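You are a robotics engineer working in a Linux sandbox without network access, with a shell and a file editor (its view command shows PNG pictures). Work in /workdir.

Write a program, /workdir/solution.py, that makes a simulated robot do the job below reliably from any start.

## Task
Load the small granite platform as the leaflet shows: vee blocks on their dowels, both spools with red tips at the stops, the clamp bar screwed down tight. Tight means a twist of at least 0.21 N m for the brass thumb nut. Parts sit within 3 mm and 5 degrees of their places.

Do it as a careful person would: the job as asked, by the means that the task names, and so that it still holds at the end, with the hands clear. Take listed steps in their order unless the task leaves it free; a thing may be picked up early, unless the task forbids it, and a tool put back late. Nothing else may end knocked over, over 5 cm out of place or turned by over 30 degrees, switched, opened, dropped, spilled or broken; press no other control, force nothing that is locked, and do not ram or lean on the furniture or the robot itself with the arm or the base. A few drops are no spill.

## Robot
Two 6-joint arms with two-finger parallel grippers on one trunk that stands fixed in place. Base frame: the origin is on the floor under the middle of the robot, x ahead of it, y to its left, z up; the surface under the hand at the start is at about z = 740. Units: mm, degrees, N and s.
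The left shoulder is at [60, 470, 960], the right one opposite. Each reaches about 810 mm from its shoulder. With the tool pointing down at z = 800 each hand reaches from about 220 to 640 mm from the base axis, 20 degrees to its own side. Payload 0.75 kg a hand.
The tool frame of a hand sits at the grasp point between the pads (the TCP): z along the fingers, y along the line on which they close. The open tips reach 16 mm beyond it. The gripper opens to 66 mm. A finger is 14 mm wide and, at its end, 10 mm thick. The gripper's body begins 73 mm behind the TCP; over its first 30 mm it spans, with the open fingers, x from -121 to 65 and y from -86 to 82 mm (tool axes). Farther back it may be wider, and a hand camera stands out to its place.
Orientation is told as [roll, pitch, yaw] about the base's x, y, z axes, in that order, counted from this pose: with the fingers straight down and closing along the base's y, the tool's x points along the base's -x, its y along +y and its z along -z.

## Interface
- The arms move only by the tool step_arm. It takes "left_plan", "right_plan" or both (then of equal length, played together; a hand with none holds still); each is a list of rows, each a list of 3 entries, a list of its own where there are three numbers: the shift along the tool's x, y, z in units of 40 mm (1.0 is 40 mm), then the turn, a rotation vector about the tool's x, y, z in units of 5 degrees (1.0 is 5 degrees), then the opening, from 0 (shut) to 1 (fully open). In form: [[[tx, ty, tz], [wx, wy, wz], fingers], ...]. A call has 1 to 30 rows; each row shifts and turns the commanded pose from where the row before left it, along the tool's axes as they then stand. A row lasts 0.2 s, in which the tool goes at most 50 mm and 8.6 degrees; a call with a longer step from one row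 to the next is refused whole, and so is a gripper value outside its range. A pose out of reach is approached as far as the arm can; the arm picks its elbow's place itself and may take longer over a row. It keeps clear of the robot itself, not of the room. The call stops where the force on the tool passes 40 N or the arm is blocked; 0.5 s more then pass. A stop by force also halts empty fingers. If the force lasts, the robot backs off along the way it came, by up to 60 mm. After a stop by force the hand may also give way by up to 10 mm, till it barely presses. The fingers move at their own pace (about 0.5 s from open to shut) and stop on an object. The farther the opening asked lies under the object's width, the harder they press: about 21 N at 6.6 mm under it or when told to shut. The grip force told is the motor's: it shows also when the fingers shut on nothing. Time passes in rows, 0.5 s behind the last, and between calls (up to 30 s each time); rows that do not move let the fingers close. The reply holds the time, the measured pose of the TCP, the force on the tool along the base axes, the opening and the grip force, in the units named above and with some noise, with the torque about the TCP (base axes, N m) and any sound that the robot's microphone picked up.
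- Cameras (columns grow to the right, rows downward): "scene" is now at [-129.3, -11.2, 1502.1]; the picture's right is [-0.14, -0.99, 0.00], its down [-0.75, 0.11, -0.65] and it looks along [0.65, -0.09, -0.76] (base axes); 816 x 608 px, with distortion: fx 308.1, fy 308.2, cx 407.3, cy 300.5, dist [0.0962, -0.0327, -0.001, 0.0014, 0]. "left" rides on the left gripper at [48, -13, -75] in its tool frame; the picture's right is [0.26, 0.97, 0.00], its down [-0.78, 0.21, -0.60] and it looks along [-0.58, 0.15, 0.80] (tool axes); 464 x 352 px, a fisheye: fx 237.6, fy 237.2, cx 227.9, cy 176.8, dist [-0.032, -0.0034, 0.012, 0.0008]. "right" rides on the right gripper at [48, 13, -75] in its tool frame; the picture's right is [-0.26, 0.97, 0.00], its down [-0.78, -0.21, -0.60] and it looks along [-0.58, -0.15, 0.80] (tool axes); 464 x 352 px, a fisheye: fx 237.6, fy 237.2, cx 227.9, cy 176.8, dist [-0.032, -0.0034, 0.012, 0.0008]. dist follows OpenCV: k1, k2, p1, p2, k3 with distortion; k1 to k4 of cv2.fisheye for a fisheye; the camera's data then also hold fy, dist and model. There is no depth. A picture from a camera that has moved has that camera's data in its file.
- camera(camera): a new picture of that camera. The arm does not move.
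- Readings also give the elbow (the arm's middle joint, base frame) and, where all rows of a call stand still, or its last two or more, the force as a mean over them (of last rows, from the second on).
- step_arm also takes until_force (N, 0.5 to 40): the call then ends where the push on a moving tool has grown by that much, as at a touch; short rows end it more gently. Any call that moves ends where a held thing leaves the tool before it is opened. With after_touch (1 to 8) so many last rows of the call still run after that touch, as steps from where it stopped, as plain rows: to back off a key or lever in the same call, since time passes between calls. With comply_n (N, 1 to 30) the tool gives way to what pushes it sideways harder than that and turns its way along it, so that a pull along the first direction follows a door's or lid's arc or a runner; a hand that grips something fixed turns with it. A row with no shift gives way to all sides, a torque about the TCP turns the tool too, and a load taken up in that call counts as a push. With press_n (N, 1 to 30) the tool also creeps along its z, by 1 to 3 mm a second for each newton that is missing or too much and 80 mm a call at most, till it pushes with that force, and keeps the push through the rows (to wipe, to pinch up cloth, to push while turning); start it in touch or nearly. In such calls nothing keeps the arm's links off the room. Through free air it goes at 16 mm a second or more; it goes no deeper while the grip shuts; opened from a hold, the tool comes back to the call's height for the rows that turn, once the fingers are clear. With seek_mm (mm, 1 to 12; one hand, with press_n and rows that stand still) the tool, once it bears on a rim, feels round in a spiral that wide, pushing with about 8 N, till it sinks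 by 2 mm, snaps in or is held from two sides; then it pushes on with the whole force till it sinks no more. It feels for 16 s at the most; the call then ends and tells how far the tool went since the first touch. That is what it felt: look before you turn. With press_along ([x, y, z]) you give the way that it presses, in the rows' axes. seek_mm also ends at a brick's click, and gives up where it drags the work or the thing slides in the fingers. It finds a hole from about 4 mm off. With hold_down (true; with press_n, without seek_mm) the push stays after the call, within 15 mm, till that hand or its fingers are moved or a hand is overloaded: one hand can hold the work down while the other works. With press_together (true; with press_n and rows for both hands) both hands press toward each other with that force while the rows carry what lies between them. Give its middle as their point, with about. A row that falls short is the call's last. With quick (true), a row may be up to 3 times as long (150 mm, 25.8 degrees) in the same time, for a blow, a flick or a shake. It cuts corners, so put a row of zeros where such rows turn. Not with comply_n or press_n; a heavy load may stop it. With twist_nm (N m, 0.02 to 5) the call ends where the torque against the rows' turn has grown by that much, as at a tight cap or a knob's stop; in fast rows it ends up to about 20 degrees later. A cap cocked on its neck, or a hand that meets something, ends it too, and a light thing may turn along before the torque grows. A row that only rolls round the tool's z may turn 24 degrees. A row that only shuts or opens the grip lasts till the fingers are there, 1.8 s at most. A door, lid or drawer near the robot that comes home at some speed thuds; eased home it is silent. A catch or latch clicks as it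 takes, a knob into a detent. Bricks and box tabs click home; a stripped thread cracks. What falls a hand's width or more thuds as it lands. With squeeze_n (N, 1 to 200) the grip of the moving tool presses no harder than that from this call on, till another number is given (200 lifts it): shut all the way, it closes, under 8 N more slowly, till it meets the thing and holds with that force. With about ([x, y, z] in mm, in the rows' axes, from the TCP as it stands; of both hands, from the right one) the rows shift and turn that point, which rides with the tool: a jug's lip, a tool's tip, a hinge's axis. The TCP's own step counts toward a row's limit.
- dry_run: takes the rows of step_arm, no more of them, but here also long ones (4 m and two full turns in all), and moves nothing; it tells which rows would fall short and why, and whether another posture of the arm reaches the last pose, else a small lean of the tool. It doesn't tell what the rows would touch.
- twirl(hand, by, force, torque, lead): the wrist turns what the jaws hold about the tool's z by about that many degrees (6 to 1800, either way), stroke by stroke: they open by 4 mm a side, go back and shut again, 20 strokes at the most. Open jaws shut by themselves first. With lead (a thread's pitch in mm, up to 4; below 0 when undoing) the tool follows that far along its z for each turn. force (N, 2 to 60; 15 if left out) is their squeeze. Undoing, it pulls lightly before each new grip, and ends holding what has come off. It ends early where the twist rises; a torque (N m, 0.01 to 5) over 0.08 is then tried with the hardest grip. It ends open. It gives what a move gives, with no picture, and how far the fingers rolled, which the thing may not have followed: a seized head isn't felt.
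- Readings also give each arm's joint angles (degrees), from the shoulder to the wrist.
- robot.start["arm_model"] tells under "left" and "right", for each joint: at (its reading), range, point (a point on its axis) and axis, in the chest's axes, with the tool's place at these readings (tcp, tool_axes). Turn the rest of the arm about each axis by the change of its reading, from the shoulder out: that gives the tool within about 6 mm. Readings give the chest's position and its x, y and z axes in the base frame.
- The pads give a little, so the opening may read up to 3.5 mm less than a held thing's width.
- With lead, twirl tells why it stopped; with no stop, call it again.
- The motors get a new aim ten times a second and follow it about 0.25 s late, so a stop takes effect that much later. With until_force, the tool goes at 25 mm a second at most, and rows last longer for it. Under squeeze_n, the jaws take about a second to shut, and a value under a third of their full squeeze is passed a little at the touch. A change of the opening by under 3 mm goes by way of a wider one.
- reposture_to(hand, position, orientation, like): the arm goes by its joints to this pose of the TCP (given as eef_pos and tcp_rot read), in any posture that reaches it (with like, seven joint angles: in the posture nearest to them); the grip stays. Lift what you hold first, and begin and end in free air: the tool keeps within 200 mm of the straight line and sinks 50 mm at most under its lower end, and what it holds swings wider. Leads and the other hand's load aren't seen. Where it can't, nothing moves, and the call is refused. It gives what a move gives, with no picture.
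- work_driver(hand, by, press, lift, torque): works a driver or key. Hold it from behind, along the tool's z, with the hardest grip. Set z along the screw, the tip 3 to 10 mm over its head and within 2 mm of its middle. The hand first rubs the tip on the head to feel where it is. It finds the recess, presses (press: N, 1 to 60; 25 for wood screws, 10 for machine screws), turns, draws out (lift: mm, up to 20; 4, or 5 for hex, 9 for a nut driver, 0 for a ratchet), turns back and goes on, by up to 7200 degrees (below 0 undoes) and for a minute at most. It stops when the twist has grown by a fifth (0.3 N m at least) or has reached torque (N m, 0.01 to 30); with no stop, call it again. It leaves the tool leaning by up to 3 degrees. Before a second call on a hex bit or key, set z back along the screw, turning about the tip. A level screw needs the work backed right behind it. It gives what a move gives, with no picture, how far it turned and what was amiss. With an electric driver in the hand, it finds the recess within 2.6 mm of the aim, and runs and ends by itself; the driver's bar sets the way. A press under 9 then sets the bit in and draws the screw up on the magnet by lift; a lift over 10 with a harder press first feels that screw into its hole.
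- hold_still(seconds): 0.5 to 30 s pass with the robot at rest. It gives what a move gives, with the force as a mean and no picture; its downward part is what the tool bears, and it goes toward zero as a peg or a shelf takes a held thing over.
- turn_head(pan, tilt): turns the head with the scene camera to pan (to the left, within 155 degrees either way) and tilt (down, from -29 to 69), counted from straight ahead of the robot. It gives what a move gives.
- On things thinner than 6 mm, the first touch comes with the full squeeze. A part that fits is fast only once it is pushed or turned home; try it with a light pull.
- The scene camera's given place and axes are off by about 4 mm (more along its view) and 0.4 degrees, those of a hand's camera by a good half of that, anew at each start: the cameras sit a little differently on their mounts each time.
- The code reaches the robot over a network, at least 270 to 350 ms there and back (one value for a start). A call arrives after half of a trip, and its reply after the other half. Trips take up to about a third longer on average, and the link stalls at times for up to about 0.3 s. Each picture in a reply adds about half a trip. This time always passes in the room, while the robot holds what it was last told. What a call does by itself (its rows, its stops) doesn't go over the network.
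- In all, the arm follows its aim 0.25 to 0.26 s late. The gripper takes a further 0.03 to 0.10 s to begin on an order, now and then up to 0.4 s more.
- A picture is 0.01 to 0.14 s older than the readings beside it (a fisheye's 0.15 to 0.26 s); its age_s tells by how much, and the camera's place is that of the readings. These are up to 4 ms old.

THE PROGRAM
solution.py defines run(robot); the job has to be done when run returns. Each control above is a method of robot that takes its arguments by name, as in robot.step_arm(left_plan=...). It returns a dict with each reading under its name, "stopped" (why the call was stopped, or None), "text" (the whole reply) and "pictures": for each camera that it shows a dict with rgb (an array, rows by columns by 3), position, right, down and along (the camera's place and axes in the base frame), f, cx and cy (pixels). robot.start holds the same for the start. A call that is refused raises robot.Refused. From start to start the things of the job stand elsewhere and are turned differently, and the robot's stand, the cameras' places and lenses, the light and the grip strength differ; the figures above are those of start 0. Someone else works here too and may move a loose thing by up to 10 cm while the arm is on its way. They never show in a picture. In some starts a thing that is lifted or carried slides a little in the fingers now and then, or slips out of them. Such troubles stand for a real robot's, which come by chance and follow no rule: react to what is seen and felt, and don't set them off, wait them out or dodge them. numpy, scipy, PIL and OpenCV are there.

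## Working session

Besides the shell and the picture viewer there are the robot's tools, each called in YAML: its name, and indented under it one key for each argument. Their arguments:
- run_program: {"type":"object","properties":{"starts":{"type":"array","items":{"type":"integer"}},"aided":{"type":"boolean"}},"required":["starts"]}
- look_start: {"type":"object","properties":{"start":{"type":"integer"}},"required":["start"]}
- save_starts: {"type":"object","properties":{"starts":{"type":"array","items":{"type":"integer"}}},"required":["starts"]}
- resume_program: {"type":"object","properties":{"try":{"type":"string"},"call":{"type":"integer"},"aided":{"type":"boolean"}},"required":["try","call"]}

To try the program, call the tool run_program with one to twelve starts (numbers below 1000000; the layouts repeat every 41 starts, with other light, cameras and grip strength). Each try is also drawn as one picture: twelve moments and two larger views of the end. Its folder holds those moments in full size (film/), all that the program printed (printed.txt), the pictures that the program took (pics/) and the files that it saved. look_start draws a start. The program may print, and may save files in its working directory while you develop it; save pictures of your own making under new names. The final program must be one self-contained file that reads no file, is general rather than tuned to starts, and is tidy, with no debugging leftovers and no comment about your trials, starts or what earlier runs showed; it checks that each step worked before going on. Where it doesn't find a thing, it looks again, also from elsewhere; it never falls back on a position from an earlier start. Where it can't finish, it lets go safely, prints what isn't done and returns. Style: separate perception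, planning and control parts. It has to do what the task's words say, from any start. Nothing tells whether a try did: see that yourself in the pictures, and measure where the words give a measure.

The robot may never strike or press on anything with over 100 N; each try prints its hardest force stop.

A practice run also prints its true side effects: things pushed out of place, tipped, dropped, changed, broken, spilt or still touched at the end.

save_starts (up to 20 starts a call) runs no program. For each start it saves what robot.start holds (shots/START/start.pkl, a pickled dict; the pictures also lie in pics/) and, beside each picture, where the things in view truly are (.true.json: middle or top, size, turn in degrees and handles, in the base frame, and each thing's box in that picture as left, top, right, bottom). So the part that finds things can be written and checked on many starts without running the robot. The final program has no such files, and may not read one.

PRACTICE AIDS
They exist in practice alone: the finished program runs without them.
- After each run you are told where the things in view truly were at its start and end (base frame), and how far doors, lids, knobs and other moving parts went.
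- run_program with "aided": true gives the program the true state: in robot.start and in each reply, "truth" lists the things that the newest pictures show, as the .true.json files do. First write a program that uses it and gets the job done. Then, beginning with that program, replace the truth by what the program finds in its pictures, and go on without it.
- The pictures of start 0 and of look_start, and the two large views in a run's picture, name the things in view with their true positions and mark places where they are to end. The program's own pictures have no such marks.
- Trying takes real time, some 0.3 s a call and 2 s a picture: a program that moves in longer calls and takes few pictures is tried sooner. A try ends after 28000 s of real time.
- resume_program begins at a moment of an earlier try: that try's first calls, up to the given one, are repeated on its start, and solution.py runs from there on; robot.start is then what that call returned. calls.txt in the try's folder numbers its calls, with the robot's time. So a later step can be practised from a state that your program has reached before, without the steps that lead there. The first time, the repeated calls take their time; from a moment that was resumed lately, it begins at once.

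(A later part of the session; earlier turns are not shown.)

```bash
cd /workdir; cat src/b_vision.py
```

```text
# ======================================================================================
# Perception
# ======================================================================================

class Picture:
    """A camera's picture with its lens; `pose` is the camera's place as the robot tells it."""

    def __init__(self, data):
        self.rgb = np.asarray(data['rgb'])[..., :3]
        self.size = np.array(self.rgb.shape[1::-1])
        self.focal = np.array([data['f'], data.get('fy', data['f'])], float)
        self.centre = np.array([data['cx'], data['cy']], float)
        self.fisheye = data.get('model') == 'fisheye'
        self.lens = np.r_[np.asarray(data.get('dist', ()), float), np.zeros(5)][:4 if self.fisheye else 5]
        u, _, v = np.linalg.svd(np.array([data['right'], data['down'], data['along']], float).T)
        self.pose = frame(u @ v, data['position'])
        self.channels = self._channels()

    def _channels(self):
        """Brightness and colour contrasts, after making the bright grey surroundings neutral."""
        rgb = self.rgb.astype(np.float32)
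        some = rgb[::4, ::4].reshape(-1, 3)
        light = some.mean(1)
        plain = some[(light > np.percentile(light, 55)) & (some.max(1) < 252) & (np.ptp(some, axis=1) < 0.3 * light)]
        grey = np.median(plain, axis=0) if len(plain) > 50 else np.full(3, 200.0, np.float32)
        r, g, b = np.moveaxis(rgb * (150 / np.maximum(grey, 20)), -1, 0)
        return {'light': (r + g + b) / 3, 'blue': b - r, 'orange': r - b, 'brass': (r + g) / 2 - b, 'red': r - g}

    def mask(self, paint):
        """The pixels that show a paint."""
        if 'is ' + paint not in self.channels:
            light, warm, red = (cv2.GaussianBlur(self.channels[c], (0, 0), 0.6) for c in ('light', 'orange', 'red'))
            hue = red / np.maximum(warm, 1)
            vivid = warm > 12 + 0.2 * light
            self.channels['is ' + paint] = {'blue': -warm > 11 + 0.19 * light, 'brass': vivid & (hue < 0.42),
                                            'orange': vivid & (hue >= 0.42) & (hue < 0.8),
                                            'red': vivid & (hue >= 0.8)}[paint]
        return self.channels['is ' + paint]

    def pixels(self, points):
        """Where points, given in the camera's frame, are seen."""
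        k = self.lens.tolist()
        if self.fisheye:
            off = np.hypot(points[..., 0], points[..., 1]) + 1e-12
            angle = np.arctan2(off, points[..., 2])
            a2 = angle * angle
            flat = points[..., :2] * (angle * (1 + a2 * (k[0] + a2 * (k[1] + a2 * (k[2] + a2 * k[3])))) / off)[..., None]
        else:
            x, y = (np.clip(points[..., i] / np.maximum(points[..., 2], 1e-3), -1.7, 1.7) for i in (0, 1))
            r2 = x * x + y * y
            gain = 1 + r2 * (k[0] + r2 * (k[1] + r2 * k[4]))
            flat = np.stack([x * gain + 2 * k[2] * x * y + k[3] * (r2 + 2 * x * x),
                             y * gain + k[2] * (r2 + 2 * y * y) + 2 * k[3] * x * y], -1)
        return flat * self.focal.astype(flat.dtype) + self.centre.astype(flat.dtype)

    def rays(self, pixels):
        pixels = np.asarray(pixels, float).reshape(-1, 1, 2)
        matrix = np.array([[self.focal[0], 0, self.centre[0]], [0, self.focal[1], self.centre[1]], [0, 0, 1]])
        undo = cv2.fisheye.undistortPoints if self.fisheye else cv2.undistortPoints
        flat = undo(pixels, matrix, self.lens).reshape(-1, 2)
        return unit(np.c_[flat, np.ones(len(flat))])

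    def shows(self, pixels, border=4):
        inside = ((pixels > border) & (pixels < self.size - 1 - border)).all(-1)
        return inside & (norm(pixels - self.centre, axis=-1) < self.size[0] / 2 - border) if self.fisheye else inside

    def sample(self, image, pixels):
        flat = np.resize(pixels.astype(np.float32), (pixels.size // 512 + 1, 256, 2))
        values = cv2.remap(image, flat, None, cv2.INTER_LINEAR, borderMode=cv2.BORDER_REPLICATE)
        return values.ravel()[:pixels.size // 2].reshape(pixels.shape[:-1])


def cast(bodies, rays):
    """Distance and paint of the first thing on each ray; bodies are (shape, pose in the camera's frame)."""
    depth, paint = np.full(len(rays), np.inf), np.full(len(rays), 'none', dtype='U8')
    for shape, pose in bodies:
        eye, ways = -pose[:3, 3] @ pose[:3, :3], rays @ pose[:3, :3]
        for solid in shape.solids:
            to = solid.middle - eye
            near = np.nonzero(to @ to - (ways @ to) ** 2 <= solid.radius ** 2)[0]
            if not len(near):
                continue
            slope = ways[near] @ solid.planes[:, :3].T
            reach = -(solid.planes[:, :3] @ eye + solid.planes[:, 3]) / np.where(np.abs(slope) < 1e-12, 1e-12, slope)
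            enter = np.where(slope < 0, reach, -np.inf).max(1)
            hit = (enter <= np.where(slope >= 0, reach, np.inf).min(1)) & (enter > 0) & (enter < depth[near])
            depth[near[hit]], paint[near[hit]] = enter[hit], solid.paint
    return depth, paint


def edge_rule(inner, outer):
    """The channel in which an outline shows, the sign of its step (0: either) and the least step."""
    colours = ('blue', 'orange', 'brass', 'red')
    if inner in colours:
        return inner, 1, 7
    if inner == 'hole':
        return ('blue', -1, 6) if outer == 'blue' else ('light', -1, 8)
    if inner == 'steel' and outer in colours:
        return outer, -1, 7
    if outer == 'finger':
        return ('light', 1, 12) if inner == 'steel' else None
    if inner == 'plate' and outer in ('granite', 'side'):
        return 'light', 1, 12
    if outer in ('plate', 'none'):
        if inner in ('black', 'granite', 'pallet', 'finger'):
            return 'light', -1, 14
        if inner in ('post', 'stud', 'dowel', 'steel'):
            return 'light', 0, 10
    if inner in ('post', 'stud', 'steel') and outer in ('granite', 'side', 'pallet', 'black'):
        return 'light', 1, 12
    return None


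def outline(picture, shape, pose, others, spacing):
    """Points on a shape's visible outlines: in its frame, in the picture, their normals, the paints on both sides."""
    eye = -pose[:3, 3] @ pose[:3, :3]
    front = shape.faces[..., :3] @ eye + shape.faces[..., 3] > 0
    edges = np.nonzero(front[:, 0] != front[:, 1])[0]
    ends = picture.pixels(carry(pose, shape.ends[edges]))
    counts = np.clip(norm(ends[:, 0] - ends[:, 1], axis=1) / spacing + 0.8, 0, 70).astype(int)
    share = (np.arange(counts.sum()) - np.repeat(np.cumsum(counts) - counts, counts) + 0.5) / np.repeat(counts, counts)
    edges = np.repeat(edges, counts)
    along = shape.ends[edges, 1] - shape.ends[edges, 0]
    points = shape.ends[edges, 0] + along * share[:, None]
    seen, along = carry(pose, points), along @ pose[:3, :3].T
    rays, pixels = unit(seen), picture.pixels(seen)
    out = unit(np.cross(seen, along))
    out *= -np.sign((out * carry(pose, shape.inside[edges])).sum(1))[:, None]
    normals = unit(picture.pixels(seen + along * 1e-3) - pixels)[:, ::-1] * [1, -1]
    normals *= np.sign(((picture.pixels(rays + out * 1e-3) - pixels) * normals).sum(1))[:, None]
    probes = unit(np.concatenate([rays + out * k / picture.focal[0] for k in (0.05, 2.0, -1.2)]))
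    depth, paint = (a.reshape(3, -1) for a in cast([(shape, pose)] + list(others), probes))
    inner = shape.paints[edges]
    good = (picture.shows(pixels) & (rays[:, 2] > 0.3) & (depth[0] > norm(seen, axis=1) - 0.7)
            & (paint[0] == paint[1]) & (paint[2] == inner) & (paint[0] != inner))
    good &= np.array([edge_rule(a, b) is not None for a, b in zip(inner, paint[0])], bool)
    return points[good], pixels[good], normals[good], inner[good], paint[0][good]


def find_edges(picture, pixels, normals, inner, outer, reach):
    """How far along each normal the picture shows the expected edge (nan where it does not)."""
    offsets = np.full(len(pixels), np.nan)
    steps = np.arange(-reach - 1.5, reach + 1.6, 0.5)
    places = steps[2:-2]
    for pair in set(zip(inner, outer)):
        channel, sign, least = edge_rule(*pair)
        these = (inner == pair[0]) & (outer == pair[1])
        normal = normals[these][:, None, None]
        grid = (pixels[these][:, None, None] + normal * steps[:, None, None]
                + normal[..., ::-1] * [1, -1] * np.array([[-1.0], [0], [1]]))
        profile = picture.sample(picture.channels[channel], grid).mean(2)
        drop = profile[:, :-4] - profile[:, 4:]
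        drop = drop * sign if sign else np.abs(drop)
        before, peak, after = drop[:, :-2], drop[:, 1:-1], drop[:, 2:]
        merit = np.where((peak >= before) & (peak >= after) & (peak > least),
                         np.sqrt(np.abs(peak)) * (1 - 0.5 * (places[1:-1] / reach) ** 2), 0)
        at = np.arange(len(merit)), merit.argmax(1)
        fine = 0.25 * (before[at] - after[at]) / np.minimum(before[at] - 2 * peak[at] + after[at], -1e-6)
        offsets[these] = np.where(merit[at] > 0, places[1:-1][at[1]] + fine, np.nan)
    return offsets


class Fit:
    """A shape's pose in the camera's frame, fitted to the picture's edges.

    The pose may shift and turn in the frame `pivot`, by about `spread` (three mm, three degrees).
    `share` of the outline was found where the fit has it; `doubt` is the spread that is left.
    """

    EDGE_NOISE = 0.6

    def __init__(self, picture, shape, pose, others, pivot, spread, reaches=(8, 5, 3, 2), spacing=3.0):
        spread = np.r_[spread[:3], rad(spread[3:])]
        rest, change = inv(pivot) @ pose, np.zeros(6)
        self.pose, self.share, self.count, self.doubt = pose, 0.0, 0, spread
        self.weight = np.zeros((6, 6))
        for reach in reaches:
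            points, pixels, normals, inner, outer = outline(picture, shape, self.pose, others, spacing)
            offsets = find_edges(picture, pixels, normals, inner, outer, reach)
            found = np.isfinite(offsets)
            if found.sum() < 6:
                self.share = 0.0
                return
            points, normals = carry(rest, points[found]), normals[found]
            aims = pixels[found] + normals * offsets[found, None]
            for scale in reach * np.array([0.6, 0.4, 0.3, 0.25, 0.25]):
                turned = points @ twist(change)[:3, :3].T
                seen = carry(pivot, turned + change[:3])
                now = picture.pixels(seen)
                misses = ((now - aims) * normals).sum(1)
                slope = np.stack([((picture.pixels(seen + pivot[:3, i] * 0.01) - now) * normals).sum(1) * 100
                                  for i in range(3)], 1)
                slope = np.c_[slope, np.cross(turned, slope)]
                trust = 1 / (1 + (misses / scale) ** 2) ** 1.5 / max(self.EDGE_NOISE, scale) ** 2
                self.weight = slope.T @ (slope * trust[:, None])
                total = self.weight + np.diag(spread ** -2.0)
                change = change - np.linalg.solve(total, slope.T @ (trust * misses) + change / spread ** 2)
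            self.pose = pivot @ twist(change) @ rest
            self.count = int((np.abs(misses) < 0.9).sum())
            self.share, self.doubt = self.count / len(found), np.sqrt(np.diag(inv(total)))
        self.change = change


def finger_bodies(mount, opening, shapes=FINGER_COVER):
    """The fingers as their own camera sees them; `mount` is the tool's pose in the camera's frame."""
    return [(shapes[s], mount @ shift(0, s * opening / 2, 0)) for s in (-1, 1)]


def rim(half_x, half_y, z, count=14):
    """Points round a rectangle: near side, far side, right side, left side."""
    t = np.linspace(-1, 1, count)
    one = np.ones(count)
    return np.concatenate([np.c_[x * half_x, y * half_y, z * one] for x, y in ((-one, t), (one, t), (t, -one), (t, one))])


def grid_of(xs, ys, z):
    return np.stack(np.meshgrid(xs, ys, [z]), -1).reshape(-1, 3)


def search_pattern(picture, bright, dark, cap, places, yaws):
    """The upright pose at which a thing's `bright` points most outshine its `dark` ones, pair by pair."""
    light = cv2.GaussianBlur(picture.channels['light'], (0, 0), 0.8) / 150
    view = inv(picture.pose)

    def best_of(places, yaws):
        seen = carry(view, places).astype(np.float32)[:, None, None]
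        arms = [(carry(turn(2, yaw), [bright, dark]) @ view[:3, :3].T).astype(np.float32) for yaw in yaws]
        values = np.array([picture.sample(light, picture.pixels(seen + arm)) for arm in arms])
        scores = np.clip((values[:, :, 0] - values[:, :, 1]) / cap, -1, 1).mean(-1)
        best = np.unravel_index(np.argsort(-scores, axis=None)[:5], scores.shape)
        return [(scores[i, j], places[j], yaws[i]) for i, j in zip(*best)]

    near = np.arange(-8, 8.1, 2)
    score, place, yaw = max((best_of(place + grid_of(near, near, 0), yaw + (yaws[1] - yaws[0]) * np.arange(-3, 4) / 4)[0]
                             for _, place, yaw in best_of(places, yaws)), key=lambda found: found[0])
    return score, shift(place) @ turn(2, yaw)


def find_platform(picture):
    """The platform's pose in the scene picture: a bright plate on a dark slab. None if it is not there."""
    bright = np.r_[rim(60, 106, 0, 7), rim(104, 150, -62, 7)[:7]]
    dark = np.r_[rim(79, 130, -12, 7), rim(90, 140, -45, 7)[:7]]
    places = grid_of(np.arange(380, 760, 8.0), np.arange(-300, 320, 8.0), PLATE_Z)
    score, pose = search_pattern(picture, bright, dark, 0.6, places, rad(np.arange(-24, 25, 6)))
    seen = inv(picture.pose) @ pose
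    fit = Fit(picture, PLATFORM, seen, [], seen, [6, 6, 0.01, 0.01, 0.01, 3], (3, 2, 2))
    return picture.pose @ fit.pose if score > 0.4 and fit.share > 0.3 else None


def find_leaflet(picture, platform):
    """The pose of the leaflet behind the platform; as near as it could stand where it does not show."""
    lean = turn(1, LEAFLET_LEAN)
    face = lean @ shift(0, 0, 152) @ turn(1, np.pi / 2)
    x, y, _ = platform[:3, 3]
    places = grid_of(x + np.arange(90, 260, 6.0), y + np.arange(-240, 240, 6.0), TABLE_Z)
    score, pose = search_pattern(picture, carry(face, rim(148, 206, 0, 9)), carry(face, rim(160, 218, 0, 9)), 0.2,
                                 places, rad(np.arange(-21, 22, 3)))
    return (pose if score > 0.35 else shift(x + 100, y, TABLE_Z)) @ lean


def find_pallet(picture, platform):
    """The pose of the dark pallet in the scene picture, or None."""
    places = grid_of(np.arange(200, platform[0, 3] + 60, 11.0), np.arange(-400, 500, 11.0), TABLE_Z)
    places = places[(np.abs(places - platform[:3, 3])[:, :2] > [120, 180]).any(1)]
    _, pose = search_pattern(picture, rim(90, 62, 17, 7), rim(66, 24, 30, 7), 0.5, places, rad(np.arange(0, 180, 15)))
    seen = inv(picture.pose) @ pose
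    fit = Fit(picture, PALLET, seen, [(PLATFORM, inv(picture.pose) @ platform)], seen,
              [8, 8, 0.01, 0.01, 0.01, 8], (5, 3, 2), 2.0)
    return picture.pose @ fit.pose if fit.share > 0.6 else None


def register_platform(picture, guess, mount, others):
    """Fit the platform in a hand's picture whose camera pose may be several degrees off."""
    coarse = np.stack(np.meshgrid(*(np.arange(0, n, 2.0) for n in picture.size)), -1)
    hidden = np.isfinite(cast(others, picture.rays(coarse))[0]).reshape(coarse.shape[:2]) | ~picture.shows(coarse)
    hidden = cv2.resize(hidden.astype(np.uint8), tuple(picture.size), interpolation=cv2.INTER_NEAREST)
    tone = np.where(cv2.dilate(hidden, np.ones((9, 9))) > 0, 0, np.clip((picture.channels['light'] - 90) / 30, -1, 1))
    tone = cv2.GaussianBlur(tone.astype(np.float32), (0, 0), 2)
    points = carry(inv(mount) @ guess, np.r_[rim(62, 109, 0), rim(79, 128, -12), rim(100, 162, -12)])
    signs = np.repeat([1.0, -1.0, 0.5], len(points) // 3)
    spread = np.r_[7, 7, 7, rad([3.5] * 3)]
    tries = np.random.default_rng(0).normal(size=(6000, 6))
    moved = np.einsum('nij,kj->nki', Rotation.from_rotvec(tries[:, 3:] * spread[3:]).as_matrix(), points)
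    pixels = picture.pixels(carry(mount, moved + (tries * spread)[:, None, :3]))
    score = (picture.sample(tone, pixels) * picture.shows(pixels) * signs).mean(1) - 0.002 * (tries ** 2).sum(1)
    fits = []
    for k in np.argsort(-score)[:6]:
        start = mount @ twist(tries[k] * spread) @ inv(mount) @ guess
        fits.append(Fit(picture, PLATFORM, start, others, mount, [10, 10, 10, 4, 4, 4], (10, 7, 5, 3, 2), 4.0))
        if fits[-1].share > 0.75:
            break
    return max(fits, key=lambda fit: fit.share)


def find_mount(picture, tool, opening):
    """The tool's pose in its camera's frame, set right by where the picture shows the fingertips."""
    told = inv(picture.pose) @ tool
    fingers = Shape([(corners * [1, s, 1] + [0, s * opening / 2, 0], 'finger')
                     for s in (-1, 1) for corners in finger_pieces()])
    fit = Fit(picture, fingers, told, [], frame(told[:3, :3]), [2.5] * 3 + [0.3] * 3, (20, 14, 8, 5, 3, 2), 4.0)
    return shift(carry(fit.pose, PAD) - carry(told, PAD)) @ told if fit.share > 0.4 else None


class Patch:
    """The picture round one spot, straightened, with the pixels of one paint at +1, hidden ones at 0, others at -1."""

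    def __init__(self, picture, camera, spot, kind, others):
        self.kind, self.eye = kind, camera[:3, 3]
        self.half, distance = 56, norm(spot - self.eye)
        self.focal = distance * self.half / (1.9 * kind.radius + 14)
        ahead = unit(carry(inv(camera), spot))
        straight = least_turn([0, 0, 1.0], ahead)
        self.camera = camera @ straight
        steps = np.arange(-self.half, self.half + 1) / self.focal
        rays = unit(carry(straight, grid_of(steps, steps, 1.0)))
        pixels = picture.pixels(rays)
        paint = picture.sample(picture.mask(kind.paint).astype(np.float32), pixels) * 2 - 1
        hidden = ~picture.shows(pixels, 0) | (cast(others, rays)[0] < distance - 0.6 * kind.radius)
        self.image = np.where(hidden & (paint < 0), 0, paint).reshape(len(steps), -1).astype(np.float32)

    def pixels(self, points):
        seen = carry(inv(self.camera), points)
        return seen[..., :2] / seen[..., 2:] * self.focal + self.half

    def match(self, pose):
        """Slide the part's silhouette over the patch's middle; gives the agreement and the pose that is moved there."""
        drawn = np.zeros(self.image.shape, np.uint8)
        solids = [s for s in self.kind.shape.solids if s.paint != 'hole']
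        for solid in sorted(solids, key=lambda s: -norm(carry(pose, s.middle) - self.eye)):
            hull = cv2.convexHull((self.pixels(carry(pose, solid.corners)) * 16).astype(np.int32))
            cv2.fillConvexPoly(drawn, hull, int(solid.paint == self.kind.paint), cv2.LINE_8, 4)
        if not drawn.any():
            return 0.0, pose
        ring = cv2.dilate(drawn, np.ones((9, 9))) - drawn
        x, y, w, h = cv2.boundingRect(drawn + ring)
        pattern = (drawn / drawn.sum() - ring / ring.sum())[y:y + h, x:x + w].astype(np.float32) / 2
        scores = cv2.matchTemplate(self.image, pattern, cv2.TM_CCORR)
        covering = np.pad(drawn + ring, 2 * self.half)[3 * self.half + y::-1, 3 * self.half + x::-1]
        _, score, _, (u, v) = cv2.minMaxLoc(scores * covering[:scores.shape[0], :scores.shape[1]])
        middle = carry(pose, self.kind.middle)
        ray = self.camera[:3, :3] @ np.r_[self.pixels(middle) + [u - x, v - y] - self.half, self.focal]
        return score, shift(self.eye + ray * (middle[2] - self.eye[2]) / ray[2] - middle) @ pose


def fit_part(picture, camera, part, others, spread, reaches=(8, 5, 3, 2)):
    """Fit a part's pose, which may shift and turn about its middle along the room's axes."""
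    seen = inv(camera)
    return Fit(picture, part.kind.shape, seen @ part.pose, others, seen @ shift(part.middle), spread, reaches, 2.0)


def paint_rays(picture, camera, kind):
    """The rays, in the room, to the blobs of a part's paint; the largest blob comes first."""
    _, _, stats, centres = cv2.connectedComponentsWithStats(picture.mask(kind.paint).astype(np.uint8))
    rays = []
    for area, centre in sorted(zip(stats[1:, cv2.CC_STAT_AREA], map(tuple, centres[1:])), reverse=True)[:30]:
        ray = camera[:3, :3] @ picture.rays(centre)[0]
        distance = (camera[2, 3] - TABLE_Z) / max(-ray[2], 1e-6)
        if distance < 1600 and area >= max(8, 70 * (picture.focal[0] / distance) ** 2):
            rays.append(ray)
    return rays


def at_height(camera, ray, z):
    return camera[:3, 3] + ray * (z - camera[2, 3]) / ray[2]


def match_part(picture, camera, kind, ray, stand, others):
    """The agreement and pose of a part that shows on a ray and lies as `stand` does, but for its place and yaw."""
    painted = np.mean([s.middle for s in kind.shape.solids if s.paint == kind.paint], axis=0)
    spot = at_height(camera, ray, carry(stand, painted)[2])
    patch = Patch(picture, camera, spot, kind, others)
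    axial = kind.round and abs(stand[2, 2]) > 0.99
    poses = [turn(2, yaw) @ stand for yaw in rad(np.arange(0, 1 if axial else 360, 10 if kind is BAR else 15))]
    pose = max((patch.match(shift(spot - carry(pose, painted)) @ pose) for pose in poses), key=lambda m: m[0])[1]
    return max((patch.match(turned_about(pose, turn(2, yaw), carry(pose, kind.middle)))
                for yaw in rad([0] if axial else [-6, -3, 0, 3, 6])), key=lambda m: m[0])


def stands_on(room, camera, kind, ray):
    """The ways in which a part that shows on a ray may lie, each with a handicap for the less usual ones."""
    stands = []
    for floor in (TABLE_Z, PLATE_Z, PLATE_Z - 12):
        spot = at_height(camera, ray, floor + 12)
        if room.in_work_area(spot) and floor in room.floors(spot, 20):
            stands += [(shift(0, 0, floor) @ rest, 0.06 * (k > 0) + 0.03 * (floor > TABLE_Z))
                       for k, rest in enumerate(kind.rests[:1] if kind is SPOOL else kind.rests)]
    tip = at_height(camera, ray, POCKET_Z + 85)
    if kind is SPOOL and room.in_work_area(tip) and TABLE_Z in room.floors(tip, -20):
        stands.append((shift(0, 0, POCKET_Z + 50), 0.0))
    return stands


def find_parts(picture, camera, room, kind, others, near=None):
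    """The loose parts of one kind in a picture, all or those within 130 mm of a point."""
    parts, others = [], list(others)
    for ray in paint_rays(picture, camera, kind):
        taken = parts + [part for part in room.seated.values() if part.kind is kind]
        if near is not None and norm(np.cross(near - camera[:3, 3], ray)) > 130:
            continue
        if any(norm(np.cross(part.middle - camera[:3, 3], ray)) < min(kind.radius * 0.6, 14) for part in taken):
            continue
        matches = [(match_part(picture, camera, kind, ray, stand, others), handicap)
                   for stand, handicap in stands_on(room, camera, kind, ray)]
        matches = sorted(((score - handicap, pose) for (score, pose), handicap in matches), key=lambda m: -m[0])
        if matches and matches[0][0] > 0.5:
            part = Part(kind, matches[0][1], [pose for score, pose in matches[1:3] if score > matches[0][0] - 0.15])
            if all(norm(part.middle - other.middle) > 17 for other in taken):
                parts.append(part)
    return parts


class Calibration:
    """Where one hand truly is. The joints' offsets and the arm's place are learnt from views of the platform."""

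    SPREAD = np.r_[rad([1.5] * 6), 7, 7, 5, 1, 1, 1, rad([0.4] * 3)]
    SCATTER = np.diag(np.r_[[0.8] * 3, rad([0.25] * 3)] ** 2)
    DRIFT = np.diag(np.r_[[3.0] * 3, rad([0.8] * 3)] ** 2)

    def __init__(self, model, told, mount):
        self.model, self.told, self.mount = model, told, mount
        self.errors, self.views = np.zeros(15), []
        self.local = np.eye(4)      # what the newest view adds; it holds only near that view

    def tool(self, q):
        return shift(self.errors[6:9]) @ self.model.pose(q + self.errors[:6]) @ twist(self.errors[9:]) @ self.local

    def joints(self, tools):
        """The readings at which the tool truly has these poses, and the reach left over."""
        q, left = self.model.solve(shift(-self.errors[6:9]) @ tools @ inv(twist(self.errors[9:]) @ self.local))
        return q - self.errors[:6], left

    def learn(self, q, tool, weight, lasting):
        self.local = np.eye(4)
        noise = inv(weight + np.eye(6) * 1e-6)
        if lasting:
            self.views = self.views[:6] + self.views[6:][-30:] + [(q, tool, inv(noise + self.SCATTER))]
            for _ in range(3):
                total, pull = np.diag(self.SPREAD ** -2.0), -self.errors / self.SPREAD ** 2
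                for at, seen, trust in self.views:
                    now = self.tool(at)
                    miss = untwist(inv(now) @ seen)
                    slope = np.c_[self.model.jacobian(at), np.r_[now[:3, :3].T, np.zeros((3, 3))], np.eye(6)]
                    trust = trust / np.sqrt(1 + miss @ trust @ miss / 20)
                    total, pull = total + slope.T @ trust @ slope, pull + slope.T @ trust @ miss
                self.errors = self.errors + np.linalg.solve(total, pull)
        self.local = twist(self.DRIFT @ np.linalg.solve(self.DRIFT + noise, untwist(inv(self.tool(q)) @ tool)))


class Sight:
    """A picture of a hand's camera, with the hand's pose at that moment."""

    def __init__(self, picture, calibration, opening, room):
        self.picture, self.calibration, self.room = picture, calibration, room
        self.q = calibration.model.solve(picture.pose @ calibration.told)[0]
        self.covers = finger_bodies(calibration.mount, opening)

    @property
    def tool(self):
        return self.calibration.tool(self.q)

    @property
    def camera(self):
        return self.tool @ inv(self.calibration.mount)

    def locate_hand(self, lasting=True):
        """Set the hand's pose right by the platform; tells whether the platform showed well enough."""
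        mount, guess = self.calibration.mount, inv(self.camera) @ self.room.platform
        others = self.covers + self.room.bodies(self.camera, platform=False)
        if self.calibration.views:
            fits = [Fit(self.picture, PLATFORM, guess, others, mount, [4, 4, 4, 1.2, 1.2, 1.2], reaches)
                    for reaches in ((5, 3, 2), (12, 8, 5, 3, 2))]
            fit = max(fits, key=lambda fit: fit.count)
        if not self.calibration.views or fit.share < 0.6:
            fit = register_platform(self.picture, guess, mount, others)
        if fit.share < 0.6 or fit.count < 40:
            return False
        self.calibration.learn(self.q, self.room.platform @ inv(fit.pose) @ mount, fit.weight, lasting)
        return True

    def measure(self, part, spread, poses=None):
        """The best fit of a part, from its pose or from each of several; the fit's pose is made the room's."""
        others = self.covers + self.room.bodies(self.camera, without=part)
        scale = self.picture.focal[0] / norm(part.middle - self.camera[:3, 3])
        wide = float(np.clip(1.2 * spread[0] * scale, 5, 14))
        fits = [fit_part(self.picture, self.camera, Part(part.kind, pose), others, spread, reaches)
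                for pose in poses or [part.pose] for reaches in ((4, 3, 2), (wide, 0.6 * wide, 3, 2))]
        fit = max(fits, key=lambda fit: fit.share)
        fit.pose = self.camera @ fit.pose
        return fit

    def measure_held(self, kind, gripped):
        """The pose in the tool's frame of the part between the fingers, and whether it has left the pose `gripped`."""
        mount = self.calibration.mount
        others = self.covers + self.room.bodies(self.camera)

        def fit_from(pose, spread):
            fits = (Fit(self.picture, kind.shape, mount @ pose, others, mount @ shift(PAD), spread, reaches, 2.5)
                    for reaches in ((4, 3, 2), (12, 8, 5, 3, 2)))
            return max(fits, key=lambda fit: fit.share)

        best = steady = fit_from(gripped, [2, 1, 2, 0.6, 2, 2])
        for angle in (0, -12, 12, -25, 25, -45, 45):
            for x, z in ((0, 0), (0, 5), (5, 0), (-5, 0)):
                if best.share < 0.8:
                    fit = fit_from(shift(x, 0, z) @ turned_about(gripped, turn(1, rad(angle)), PAD), [3, 1.5, 3, 3, 8, 6])
                    best = fit if fit.share > best.share + 0.05 else best
        if best.share < 0.5 or best.count < 25:
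            return None, True
        self.covers = self.covers + [(kind.shape, best.pose)]
        return inv(mount) @ best.pose, best is not steady
```

```bash
cd /workdir; cat dev/trace.py dev/lg.sh dev/lib.py dev/mont.py dev/ed.py
```

```text
import pickle as _pickle, sys as _sys2, types as _types, io as _io
np.set_printoptions(precision=1,suppress=True,linewidth=220)
_L=[None,0,None]
_log=open('log.txt','w')
def note(*w):
    print('[%d %s]'%(_L[1],_L[0].readings.get('clock') if _L[0] else ''),*w,file=_log,flush=True)
def say(*w):
    note(*w);print('[%d %s]'%(_L[1],_L[0].readings.get('clock') if _L[0] else ''),*w,flush=True)
_call=Link.call
def _counted(self,name,**a):
    _L[0]=self;_L[1]+=1
    r=_call(self,name,**a)
    if name=='camera':
        Image.fromarray(np.asarray(r['pictures'][a['camera']]['rgb'])[...,:3]).save('c%04d_%s.jpg'%(_L[1],a['camera']),quality=92)
    else:
        for s in SIDES:
            if s+'_plan' in a or a.get('hand')==s:
                note('      .',name,s,len(a.get(s+'_plan',())),np.array(r[s+'_eef_pos']),'F',np.array(r[s+'_ft_force']),'T',np.array(r[s+'_ft_torque'])*10,'o',r[s+'_opening'],r[s+'_grasp_force'],r['stopped'] or '',r.get('sound') or '')
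    return r
from PIL import Image
Link.call=_counted
def _shared():
    return list(KINDS)+list(SEATS)+[k.shape for k in KINDS]
def _module():
    m=_types.ModuleType(__name__);m.__dict__.update(globals());_sys2.modules[__name__]=m
def checkpoint(state,tag=''):
    _module();link=_L[0];sh=_shared()
    class P(_pickle.Pickler):
        def persistent_id(s,o):
            if o is link.robot: return 'robot'
            for i,x in enumerate(sh):
                if o is x: return i
    pics=link.readings.pop('pictures',None)
    with open('ck_%d.pkl'%_L[1],'wb') as f: P(f).dump((link,state))
    note('CHECKPOINT',tag)
def restore(robot,run,call):
    _module();sh=_shared()
    class U(_pickle.Unpickler):
        def persistent_load(s,i): return robot if i=='robot' else sh[i]
    link,state=U(open('/workdir/runs/%s/ck_%d.pkl'%(run,call),'rb')).load()
    _L[0],_L[1]=link,call
    link.readings.update(robot.start)
    return state
#!/bin/bash
# lg.sh run from to : compact log
awk -v a=$2 -v b=$3 '{n=substr($1,2)+0} /^\[/ && n>=a && n<=b' /workdir/runs/$1/log.txt | sed 's/step_arm //; s/  */ /g; s/\[ /[/g; s/T \[[^]]*\] o/o/; s/^\[\([0-9]*\) [0-9.]*\]/\1/' | cut -c1-${4:-150}
import glob,json,pickle,time,sys,os
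from PIL import Image
exec(''.join(open(f).read() for f in sorted(glob.glob('/workdir/src/*.py'))))
np.set_printoptions(precision=2,suppress=True,linewidth=220)
def loadpic(f):
    d=json.load(open(f[:-4]+'.json'));d['rgb']=np.array(Image.open(f).convert('RGB'));return Picture(d)
def draw(pic,bodies,scale=2,rot=True,img=None):
    im=cv2.resize(np.ascontiguousarray(pic.rgb),None,fx=scale,fy=scale,interpolation=cv2.INTER_CUBIC)
    for i,(sh,pose) in enumerate(bodies):
        pts,px,nr,a,b=outline(pic,sh,pose,bodies[:i]+bodies[i+1:],2.5)
        for p in px: cv2.circle(im,tuple(np.round((p+.5)*scale-.5).astype(int).tolist()),0 if scale<3 else 1,[(255,0,255),(0,255,0),(255,255,0),(0,255,255)][i%4],-1)
    return im[::-1,::-1].copy() if rot else im
def sheet(ims,cols,out='/workdir/pics/m.png'):
    h=max(i.shape[0] for i in ims);w=max(i.shape[1] for i in ims)
    W=np.zeros((h*((len(ims)+cols-1)//cols),w*cols,3),np.uint8)
    for k,i in enumerate(ims): W[(k//cols)*h:(k//cols)*h+i.shape[0],(k%cols)*w:(k%cols)*w+i.shape[1]]=i
    Image.fromarray(W).save(out)
def load_ck(run,call):
    sys.modules['<run_path>']=sys.modules['__main__'];sh=list(KINDS)+list(SEATS)+[k.shape for k in KINDS]
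    class U(pickle.Unpickler):
        def persistent_load(s,i): return None if i=='robot' else sh[i]
    return U(open('/workdir/runs/%s/ck_%d.pkl'%(run,call),'rb')).load()[1]
def pic_of(run,call):
    """the picture of a camera call"""
    calls=[l.split() for l in open(f'/workdir/runs/{run}/calls.txt')];k=sum(c[-1]=='camera' for c in calls[:call])
    fs=[f for f in sorted(glob.glob(f'/workdir/runs/{run}/pics/*.png'),key=lambda f:int(os.path.basename(f).split('_')[0])) if not os.path.basename(f).startswith('000')]
    return loadpic(fs[k-1])
import sys
from PIL import Image, ImageDraw
def mont(files,out,cols=3,scale=1.4,rot=True):
    ims=[Image.open(f).convert('RGB') for f in files]
    if rot: ims=[i.rotate(180) for i in ims]
    w,h=int(ims[0].width*scale),int(ims[0].height*scale)
    W=Image.new('RGB',(w*cols,h*((len(ims)+cols-1)//cols)))
    for k,i in enumerate(ims):
        i=i.resize((w,h),Image.LANCZOS); ImageDraw.Draw(i).text((3,3),files[k].split('/')[-1],fill=(255,255,0))
        W.paste(i,((k%cols)*w,(k//cols)*h))
    W.save(out)
if __name__=='__main__':
    mont(sys.argv[4:],'/workdir/pics/m.png',int(sys.argv[1]),float(sys.argv[2]),sys.argv[3]=='1')
def sub(f,a,b):
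    f='/workdir/src/'+f;s=open(f).read();assert a in s,(f,a);open(f,'w').write(s.replace(a,b))
def cut(f,a,b,new):
    """replace from marker a up to (not including) marker b (None: the end)"""
    f='/workdir/src/'+f;s=open(f).read();i=s.index(a);j=len(s) if b is None else s.index(b,i+1);open(f,'w').write(s[:i]+new+s[j:])
G,V,P,C,S,J='a_geometry.py','b_vision.py','c_planning.py','d_control.py','e_skills.py','f_job.py'
```

run_program:
  starts: [0,1,8,18,2,9]

```text
start 0: the program crashed; ended at 222 s after 106 calls; force stops 0; side effects: pf spool0 is still touched; picture: runs/016_start0/film.png
truly, at the start (base frame, mm): blue vee block middle [349.0, 316.0, 755.0], turned 57.0 degrees; blue vee block middle [305.0, 144.0, 755.0], turned 158.0 degrees; blue vee block middle [477.0, 176.0, 755.0], turned -23.0 degrees; blue vee block middle [378.0, 89.0, 755.0], turned 134.0 degrees; red-tipped spool middle [347.0, -19.0, 803.0], turned -115.0 degrees; red-tipped spool middle [318.0, -83.0, 803.0], turned -115.0 degrees; orange clamp bar middle [418.0, -339.0, 747.0], turned 81.0 degrees; brass thumb nut middle [282.0, -447.0, 748.0], turned 137.0 degrees; brass thumb nut middle [534.0, -240.0, 748.0], turned 51.0 degrees; twin spool pallet middle [332.0, -51.0, 757.0], turned -115.0 degrees
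truly, at the end (base frame, mm): blue vee block middle [457.0, -2.0, 823.0], turned -90.0 degrees; blue vee block middle [533.0, -2.0, 823.0], turned 90.0 degrees; blue vee block middle [477.0, 176.0, 755.0], turned -23.0 degrees; blue vee block middle [378.0, 89.0, 755.0], turned 134.0 degrees; red-tipped spool middle [341.0, -282.0, 834.0], turned 92.0 degrees; red-tipped spool middle [318.0, -83.0, 803.0], turned -115.0 degrees; orange clamp bar middle [418.0, -339.0, 747.0], turned 81.0 degrees; brass thumb nut middle [282.0, -447.0, 748.0], turned 137.0 degrees; brass thumb nut middle [534.0, -240.0, 748.0], turned 51.0 degrees; twin spool pallet middle [332.0, -51.0, 757.0], turned -115.0 degrees; new element middle [375.0, 730.0, 771.0], turned -90.0 degrees
[19 51.8] /workdir/runs/016_start0 494.7667477395525 -36.94708427882576
[50 105.2] placed far left vee block right 0.96 77 [ 1.1  0.3 -1.1] [-0.3  0.8 -0.9]
[86 163.7] placed near left vee block left 1.0 116 [ 0.   0.3 -1.5] [ 0.2  0.1 -0.1]
real 295 cpu 33
Traceback (most recent call last):
  File "solution.py", line 1723, in run
    _plain_run(robot)
    ~~~~~~~~~~^^^^^^^
  File "solution.py", line 1697, in run
    leg=job.fetch(seat);hand=leg.hand;pose=leg.pose_at(leg.end);checkpoint((job,leg),'fetched')
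  File "solution.py", line 1636, in fetch
    parts = [lay_down(hand, leg)]
             ~~~~~~~~^^^^^^^^^^^
  File "solution.py", line 1476, in lay_down
    hand.settle(shift(0, 0, 8) @ tool, 2.0)
    ~~~~~~~~~~~^^^^^^^^^^^^^^^^^^^^^^^^^^^^
  File "solution.py", line 1366, in settle
    raise Setback(f'the {self.side} hand does not get to its place')
<run_path>.Setback: the right hand does not get to its place

start 1: the program crashed; ended at 69 s after 29 calls; force stops 0; side effects: none; picture: runs/016_start1/film.png
truly, at the start (base frame, mm): blue vee block middle [371.0, 287.0, 755.0], turned 112.0 degrees; blue vee block middle [490.0, 155.0, 755.0], turned -44.0 degrees; blue vee block middle [670.0, 376.0, 755.0], turned -108.0 degrees; blue vee block middle [692.0, 226.0, 755.0], turned 153.0 degrees; red-tipped spool middle [388.0, 51.0, 803.0], turned -77.0 degrees; red-tipped spool middle [403.0, -17.0, 803.0], turned -77.0 degrees; orange clamp bar middle [505.0, -260.0, 747.0], turned 160.0 degrees; brass thumb nut middle [423.0, -421.0, 748.0], turned -14.0 degrees; brass thumb nut middle [487.0, -56.0, 748.0], turned 103.0 degrees; twin spool pallet middle [395.0, 17.0, 757.0], turned -77.0 degrees
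truly, at the end (base frame, mm): blue vee block middle [371.0, 287.0, 755.0], turned 112.0 degrees; blue vee block middle [490.0, 155.0, 755.0], turned -44.0 degrees; blue vee block middle [672.0, 366.0, 755.0], turned -45.0 degrees; blue vee block middle [692.0, 226.0, 755.0], turned 153.0 degrees; red-tipped spool middle [388.0, 51.0, 803.0], turned -77.0 degrees; red-tipped spool middle [403.0, -17.0, 803.0], turned -77.0 degrees; orange clamp bar middle [505.0, -260.0, 747.0], turned 160.0 degrees; brass thumb nut middle [423.0, -421.0, 748.0], turned -14.0 degrees; brass thumb nut middle [487.0, -56.0, 748.0], turned 103.0 degrees; new element middle [475.0, 730.0, 771.0], turned -90.0 degrees
[19 48.1] /workdir/runs/016_start1 594.3267212730827 -37.800456477052336
real 88 cpu 10
Traceback (most recent call last):
  File "solution.py", line 1723, in run
    _plain_run(robot)
    ~~~~~~~~~~^^^^^^^
  File "solution.py", line 1697, in run
    leg=job.fetch(seat);hand=leg.hand;pose=leg.pose_at(leg.end);checkpoint((job,leg),'fetched')
  File "solution.py", line 1633, in fetch
    pick(hand, leg)
    ~~~~^^^^^^^^^^^
  File "solution.py", line 1434, in pick
    hand.free_move(hand.joints(shift(0, 0, leg.start.rise) @ hand.tool), 6)
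    ~~~~~~~~~~~~~~^^^^^^^^^^^^^^^^^^^^^^^^^^^^^^^^^^^^^^^^^^^^^^^^^^^^^^^^^
  File "solution.py", line 1324, in free_move
    raise Setback(f'the {self.side} hand stopped: {stopped}')
<run_path>.Setback: the left hand stopped: stopped in row 3 (left hand): the held thing left the tool; the commanded pose is now the measured one

start 8: the program crashed; ended at 90 s after 42 calls; force stops 0; side effects: none; picture: runs/016_start8/film.png
truly, at the start (base frame, mm): blue vee block middle [469.0, 390.0, 755.0], turned 16.0 degrees; blue vee block middle [342.0, 198.0, 755.0], turned -123.0 degrees; blue vee block middle [632.0, 308.0, 755.0], turned -94.0 degrees; blue vee block middle [450.0, 152.0, 755.0], turned 113.0 degrees; red-tipped spool middle [336.0, 65.0, 803.0], turned -88.0 degrees; red-tipped spool middle [339.0, -5.0, 803.0], turned -88.0 degrees; orange clamp bar middle [363.0, -190.0, 747.0], turned -91.0 degrees; brass thumb nut middle [424.0, -219.0, 748.0], turned -74.0 degrees; brass thumb nut middle [453.0, -321.0, 748.0], turned 42.0 degrees; twin spool pallet middle [337.0, 30.0, 757.0], turned -88.0 degrees
truly, at the end (base frame, mm): blue vee block middle [573.0, -5.0, 823.0], turned -61.0 degrees; blue vee block middle [342.0, 198.0, 755.0], turned -123.0 degrees; blue vee block middle [632.0, 308.0, 755.0], turned -94.0 degrees; blue vee block middle [450.0, 152.0, 755.0], turned 113.0 degrees; red-tipped spool middle [336.0, 65.0, 803.0], turned -88.0 degrees; red-tipped spool middle [339.0, -5.0, 803.0], turned -88.0 degrees; orange clamp bar middle [363.0, -190.0, 747.0], turned -91.0 degrees; brass thumb nut middle [424.0, -219.0, 748.0], turned -74.0 degrees; brass thumb nut middle [453.0, -321.0, 748.0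], turned 42.0 degrees; leaflet middle [804.0, 18.0, 873.0], turned -105.0 degrees; twin spool pallet middle [337.0, 30.0, 757.0], turned -88.0 degrees
[19 48.0] /workdir/runs/016_start8 546.8420665847274 -43.89243753908095
real 114 cpu 11
Traceback (most recent call last):
  File "solution.py", line 1723, in run
    _plain_run(robot)
    ~~~~~~~~~~^^^^^^^
  File "solution.py", line 1698, in run
    part=(seat_spool if seat.kind is SPOOL else seat_on_pins)(hand,leg)
  File "solution.py", line 1550, in seat_on_pins
    tool = thread_on(hand, pose, rise, 22 if kind is VEE else STUD_Y)
  File "solution.py", line 1531, in thread_on
    off = seen_off(hand, pose)
  File "solution.py", line 1504, in seen_off
    off = offset(locate_held(hand, False), pose)
                 ~~~~~~~~~~~^^^^^^^^^^^^^
  File "solution.py", line 1453, in locate_held
    sight = check_hold(hand)
  File "solution.py", line 1444, in check_hold
    raise Setback(f'the {hand.part.kind.name} is not in the fingers')
<run_path>.Setback: the vee block is not in the fingers

start 18: the program ran to its end; ended at 163 s after 74 calls; force stops 0; side effects: pf nut1 is still touched; picture: runs/016_start18/film.png
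truly, at the start (base frame, mm): blue vee block middle [364.0, 433.0, 755.0], turned 118.0 degrees; blue vee block middle [322.0, 217.0, 755.0], turned -14.0 degrees; blue vee block middle [558.0, 233.0, 755.0], turned -164.0 degrees; blue vee block middle [438.0, 298.0, 755.0], turned -169.0 degrees; red-tipped spool middle [338.0, 135.0, 803.0], turned -89.0 degrees; red-tipped spool middle [339.0, 65.0, 803.0], turned -89.0 degrees; orange clamp bar middle [351.0, -220.0, 747.0], turned 126.0 degrees; brass thumb nut middle [469.0, -185.0, 748.0], turned -55.0 degrees; brass thumb nut middle [343.0, -365.0, 748.0], turned -176.0 degrees; twin spool pallet middle [338.0, 100.0, 757.0], turned -89.0 degrees
truly, at the end (base frame, mm): blue vee block middle [364.0, 433.0, 755.0], turned 118.0 degrees; blue vee block middle [322.0, 217.0, 755.0], turned -14.0 degrees; blue vee block middle [558.0, 233.0, 755.0], turned -164.0 degrees; blue vee block middle [438.0, 298.0, 755.0], turned -169.0 degrees; red-tipped spool middle [338.0, 135.0, 803.0], turned -89.0 degrees; red-tipped spool middle [339.0, 65.0, 803.0], turned -89.0 degrees; orange clamp bar middle [494.0, 10.0, 859.0], turned -90.0 degrees; brass thumb nut middle [469.0, -185.0, 748.0], turned -55.0 degrees; brass thumb nut middle [495.0, -78.0, 883.0], turned -5.0 degrees; leaflet middle [768.0, -92.0, 873.0], turned -93.0 degrees; twin spool pallet middle [338.0, 100.0, 757.0], turned -89.0 degrees; new element middle [375.0, 780.0, 771.0], turned -90.0 degrees
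[19 51.2] /workdir/runs/016_start18 491.10230914407504 8.213601457119504
[52 112.3] placed clamp bar right 1.0 152 [-0.5 -0.6  0.5] [ 0.1  0.6 -0.2]
[71 152.8] tool [ 0.   0.1 -1. ]
[74 162.7] [-0.7 -0.4  6.6] [0.5 0.  0.4]
real 225 cpu 26

start 2: the program crashed; ended at 150 s after 66 calls; force stops 0; side effects: pf bar is still touched; pf bar does not stay where it was left; picture: runs/016_start2/film.png
truly, at the start (base frame, mm): blue vee block middle [411.0, 341.0, 755.0], turned 15.0 degrees; blue vee block middle [486.0, 194.0, 755.0], turned -108.0 degrees; blue vee block middle [538.0, 338.0, 755.0], turned -148.0 degrees; blue vee block middle [395.0, 236.0, 755.0], turned -117.0 degrees; red-tipped spool middle [392.0, 81.0, 803.0], turned -114.0 degrees; red-tipped spool middle [363.0, 17.0, 803.0], turned -114.0 degrees; orange clamp bar middle [465.0, -376.0, 747.0], turned -153.0 degrees; brass thumb nut middle [351.0, -177.0, 748.0], turned 34.0 degrees; brass thumb nut middle [393.0, -256.0, 748.0], turned 118.0 degrees; twin spool pallet middle [378.0, 49.0, 757.0], turned -114.0 degrees
truly, at the end (base frame, mm): blue vee block middle [411.0, 341.0, 755.0], turned 15.0 degrees; blue vee block middle [486.0, 194.0, 755.0], turned -108.0 degrees; blue vee block middle [538.0, 338.0, 755.0], turned -148.0 degrees; blue vee block middle [395.0, 236.0, 755.0], turned -117.0 degrees; red-tipped spool middle [392.0, 81.0, 803.0], turned -114.0 degrees; red-tipped spool middle [363.0, 17.0, 803.0], turned -114.0 degrees; orange clamp bar middle [545.0, 13.0, 898.0], turned 91.0 degrees; brass thumb nut middle [351.0, -177.0, 748.0], turned 34.0 degrees; brass thumb nut middle [393.0, -256.0, 748.0], turned 118.0 degrees;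 twin spool pallet middle [378.0, 49.0, 757.0], turned -114.0 degrees; leaflet middle [841.0, -53.0, 873.0], turned -89.0 degrees; new element middle [425.0, 780.0, 771.0], turned -90.0 degrees
[19 50.2] /workdir/runs/016_start2 538.5117165064017 13.94897065728106
real 199 cpu 26
Traceback (most recent call last):
  File "solution.py", line 1723, in run
    _plain_run(robot)
    ~~~~~~~~~~^^^^^^^
  File "solution.py", line 1698, in run
    part=(seat_spool if seat.kind is SPOOL else seat_on_pins)(hand,leg)
  File "solution.py", line 1550, in seat_on_pins
    tool = thread_on(hand, pose, rise, 22 if kind is VEE else STUD_Y)
  File "solution.py", line 1525, in thread_on
    line_up(hand, shift(0, 0, rise + 5) @ aim, 1.3, reach)
    ~~~~~~~^^^^^^^^^^^^^^^^^^^^^^^^^^^^^^^^^^^^^^^^^^^^^^^
  File "solution.py", line 1495, in line_up
    off = offset(locate_held(hand, True), aim)
                 ~~~~~~~~~~~^^^^^^^^^^^^
  File "solution.py", line 1453, in locate_held
    sight = check_hold(hand)
  File "solution.py", line 1444, in check_hold
    raise Setback(f'the {hand.part.kind.name} is not in the fingers')
<run_path>.Setback: the clamp bar is not in the fingers

start 9: the program ran to its end; ended at 222 s after 111 calls; force stops 0; side effects: pf nut0 is still touched; picture: runs/016_start9/film.png
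truly, at the start (base frame, mm): blue vee block middle [493.0, 352.0, 755.0], turned 73.0 degrees; blue vee block middle [398.0, 241.0, 755.0], turned 46.0 degrees; blue vee block middle [444.0, 477.0, 755.0], turned 137.0 degrees; blue vee block middle [614.0, 312.0, 755.0], turned 86.0 degrees; red-tipped spool middle [398.0, 151.0, 803.0], turned -76.0 degrees; red-tipped spool middle [415.0, 83.0, 803.0], turned -76.0 degrees; orange clamp bar middle [465.0, -287.0, 747.0], turned -102.0 degrees; brass thumb nut middle [435.0, -38.0, 748.0], turned 43.0 degrees; brass thumb nut middle [618.0, -330.0, 748.0], turned 118.0 degrees; twin spool pallet middle [406.0, 117.0, 757.0], turned -76.0 degrees
truly, at the end (base frame, mm): blue vee block middle [493.0, 352.0, 755.0], turned 73.0 degrees; blue vee block middle [398.0, 241.0, 755.0], turned 46.0 degrees; blue vee block middle [444.0, 477.0, 755.0], turned 137.0 degrees; blue vee block middle [614.0, 312.0, 755.0], turned 86.0 degrees; red-tipped spool middle [398.0, 151.0, 803.0], turned -76.0 degrees; red-tipped spool middle [415.0, 83.0, 803.0], turned -76.0 degrees; orange clamp bar middle [595.0, 60.0, 859.0], turned -90.0 degrees; brass thumb nut middle [594.0, -29.0, 884.0], turned 92.0 degrees; brass thumb nut middle [618.0, -330.0, 748.0], turned 118.0 degrees; twin spool pallet middle [406.0, 117.0, 757.0], turned -76.0 degrees; leaflet middle [850.0, 99.0, 873.0], turned -72.0 degrees
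[19 46.1] /workdir/runs/016_start9 596.3139815151945 51.736809648901634
[81 170.7] placed clamp bar left 0.9 138 [0.4 0.3 0. ] [ 0.1 -1.5  0.6]
[108 214.6] tool [ 0.4  0.5 -0.8]
[111 221.0] [0.4 0.5 9.1] [ 5.3 -4.3 -0.3]
real 291 cpu 44
```

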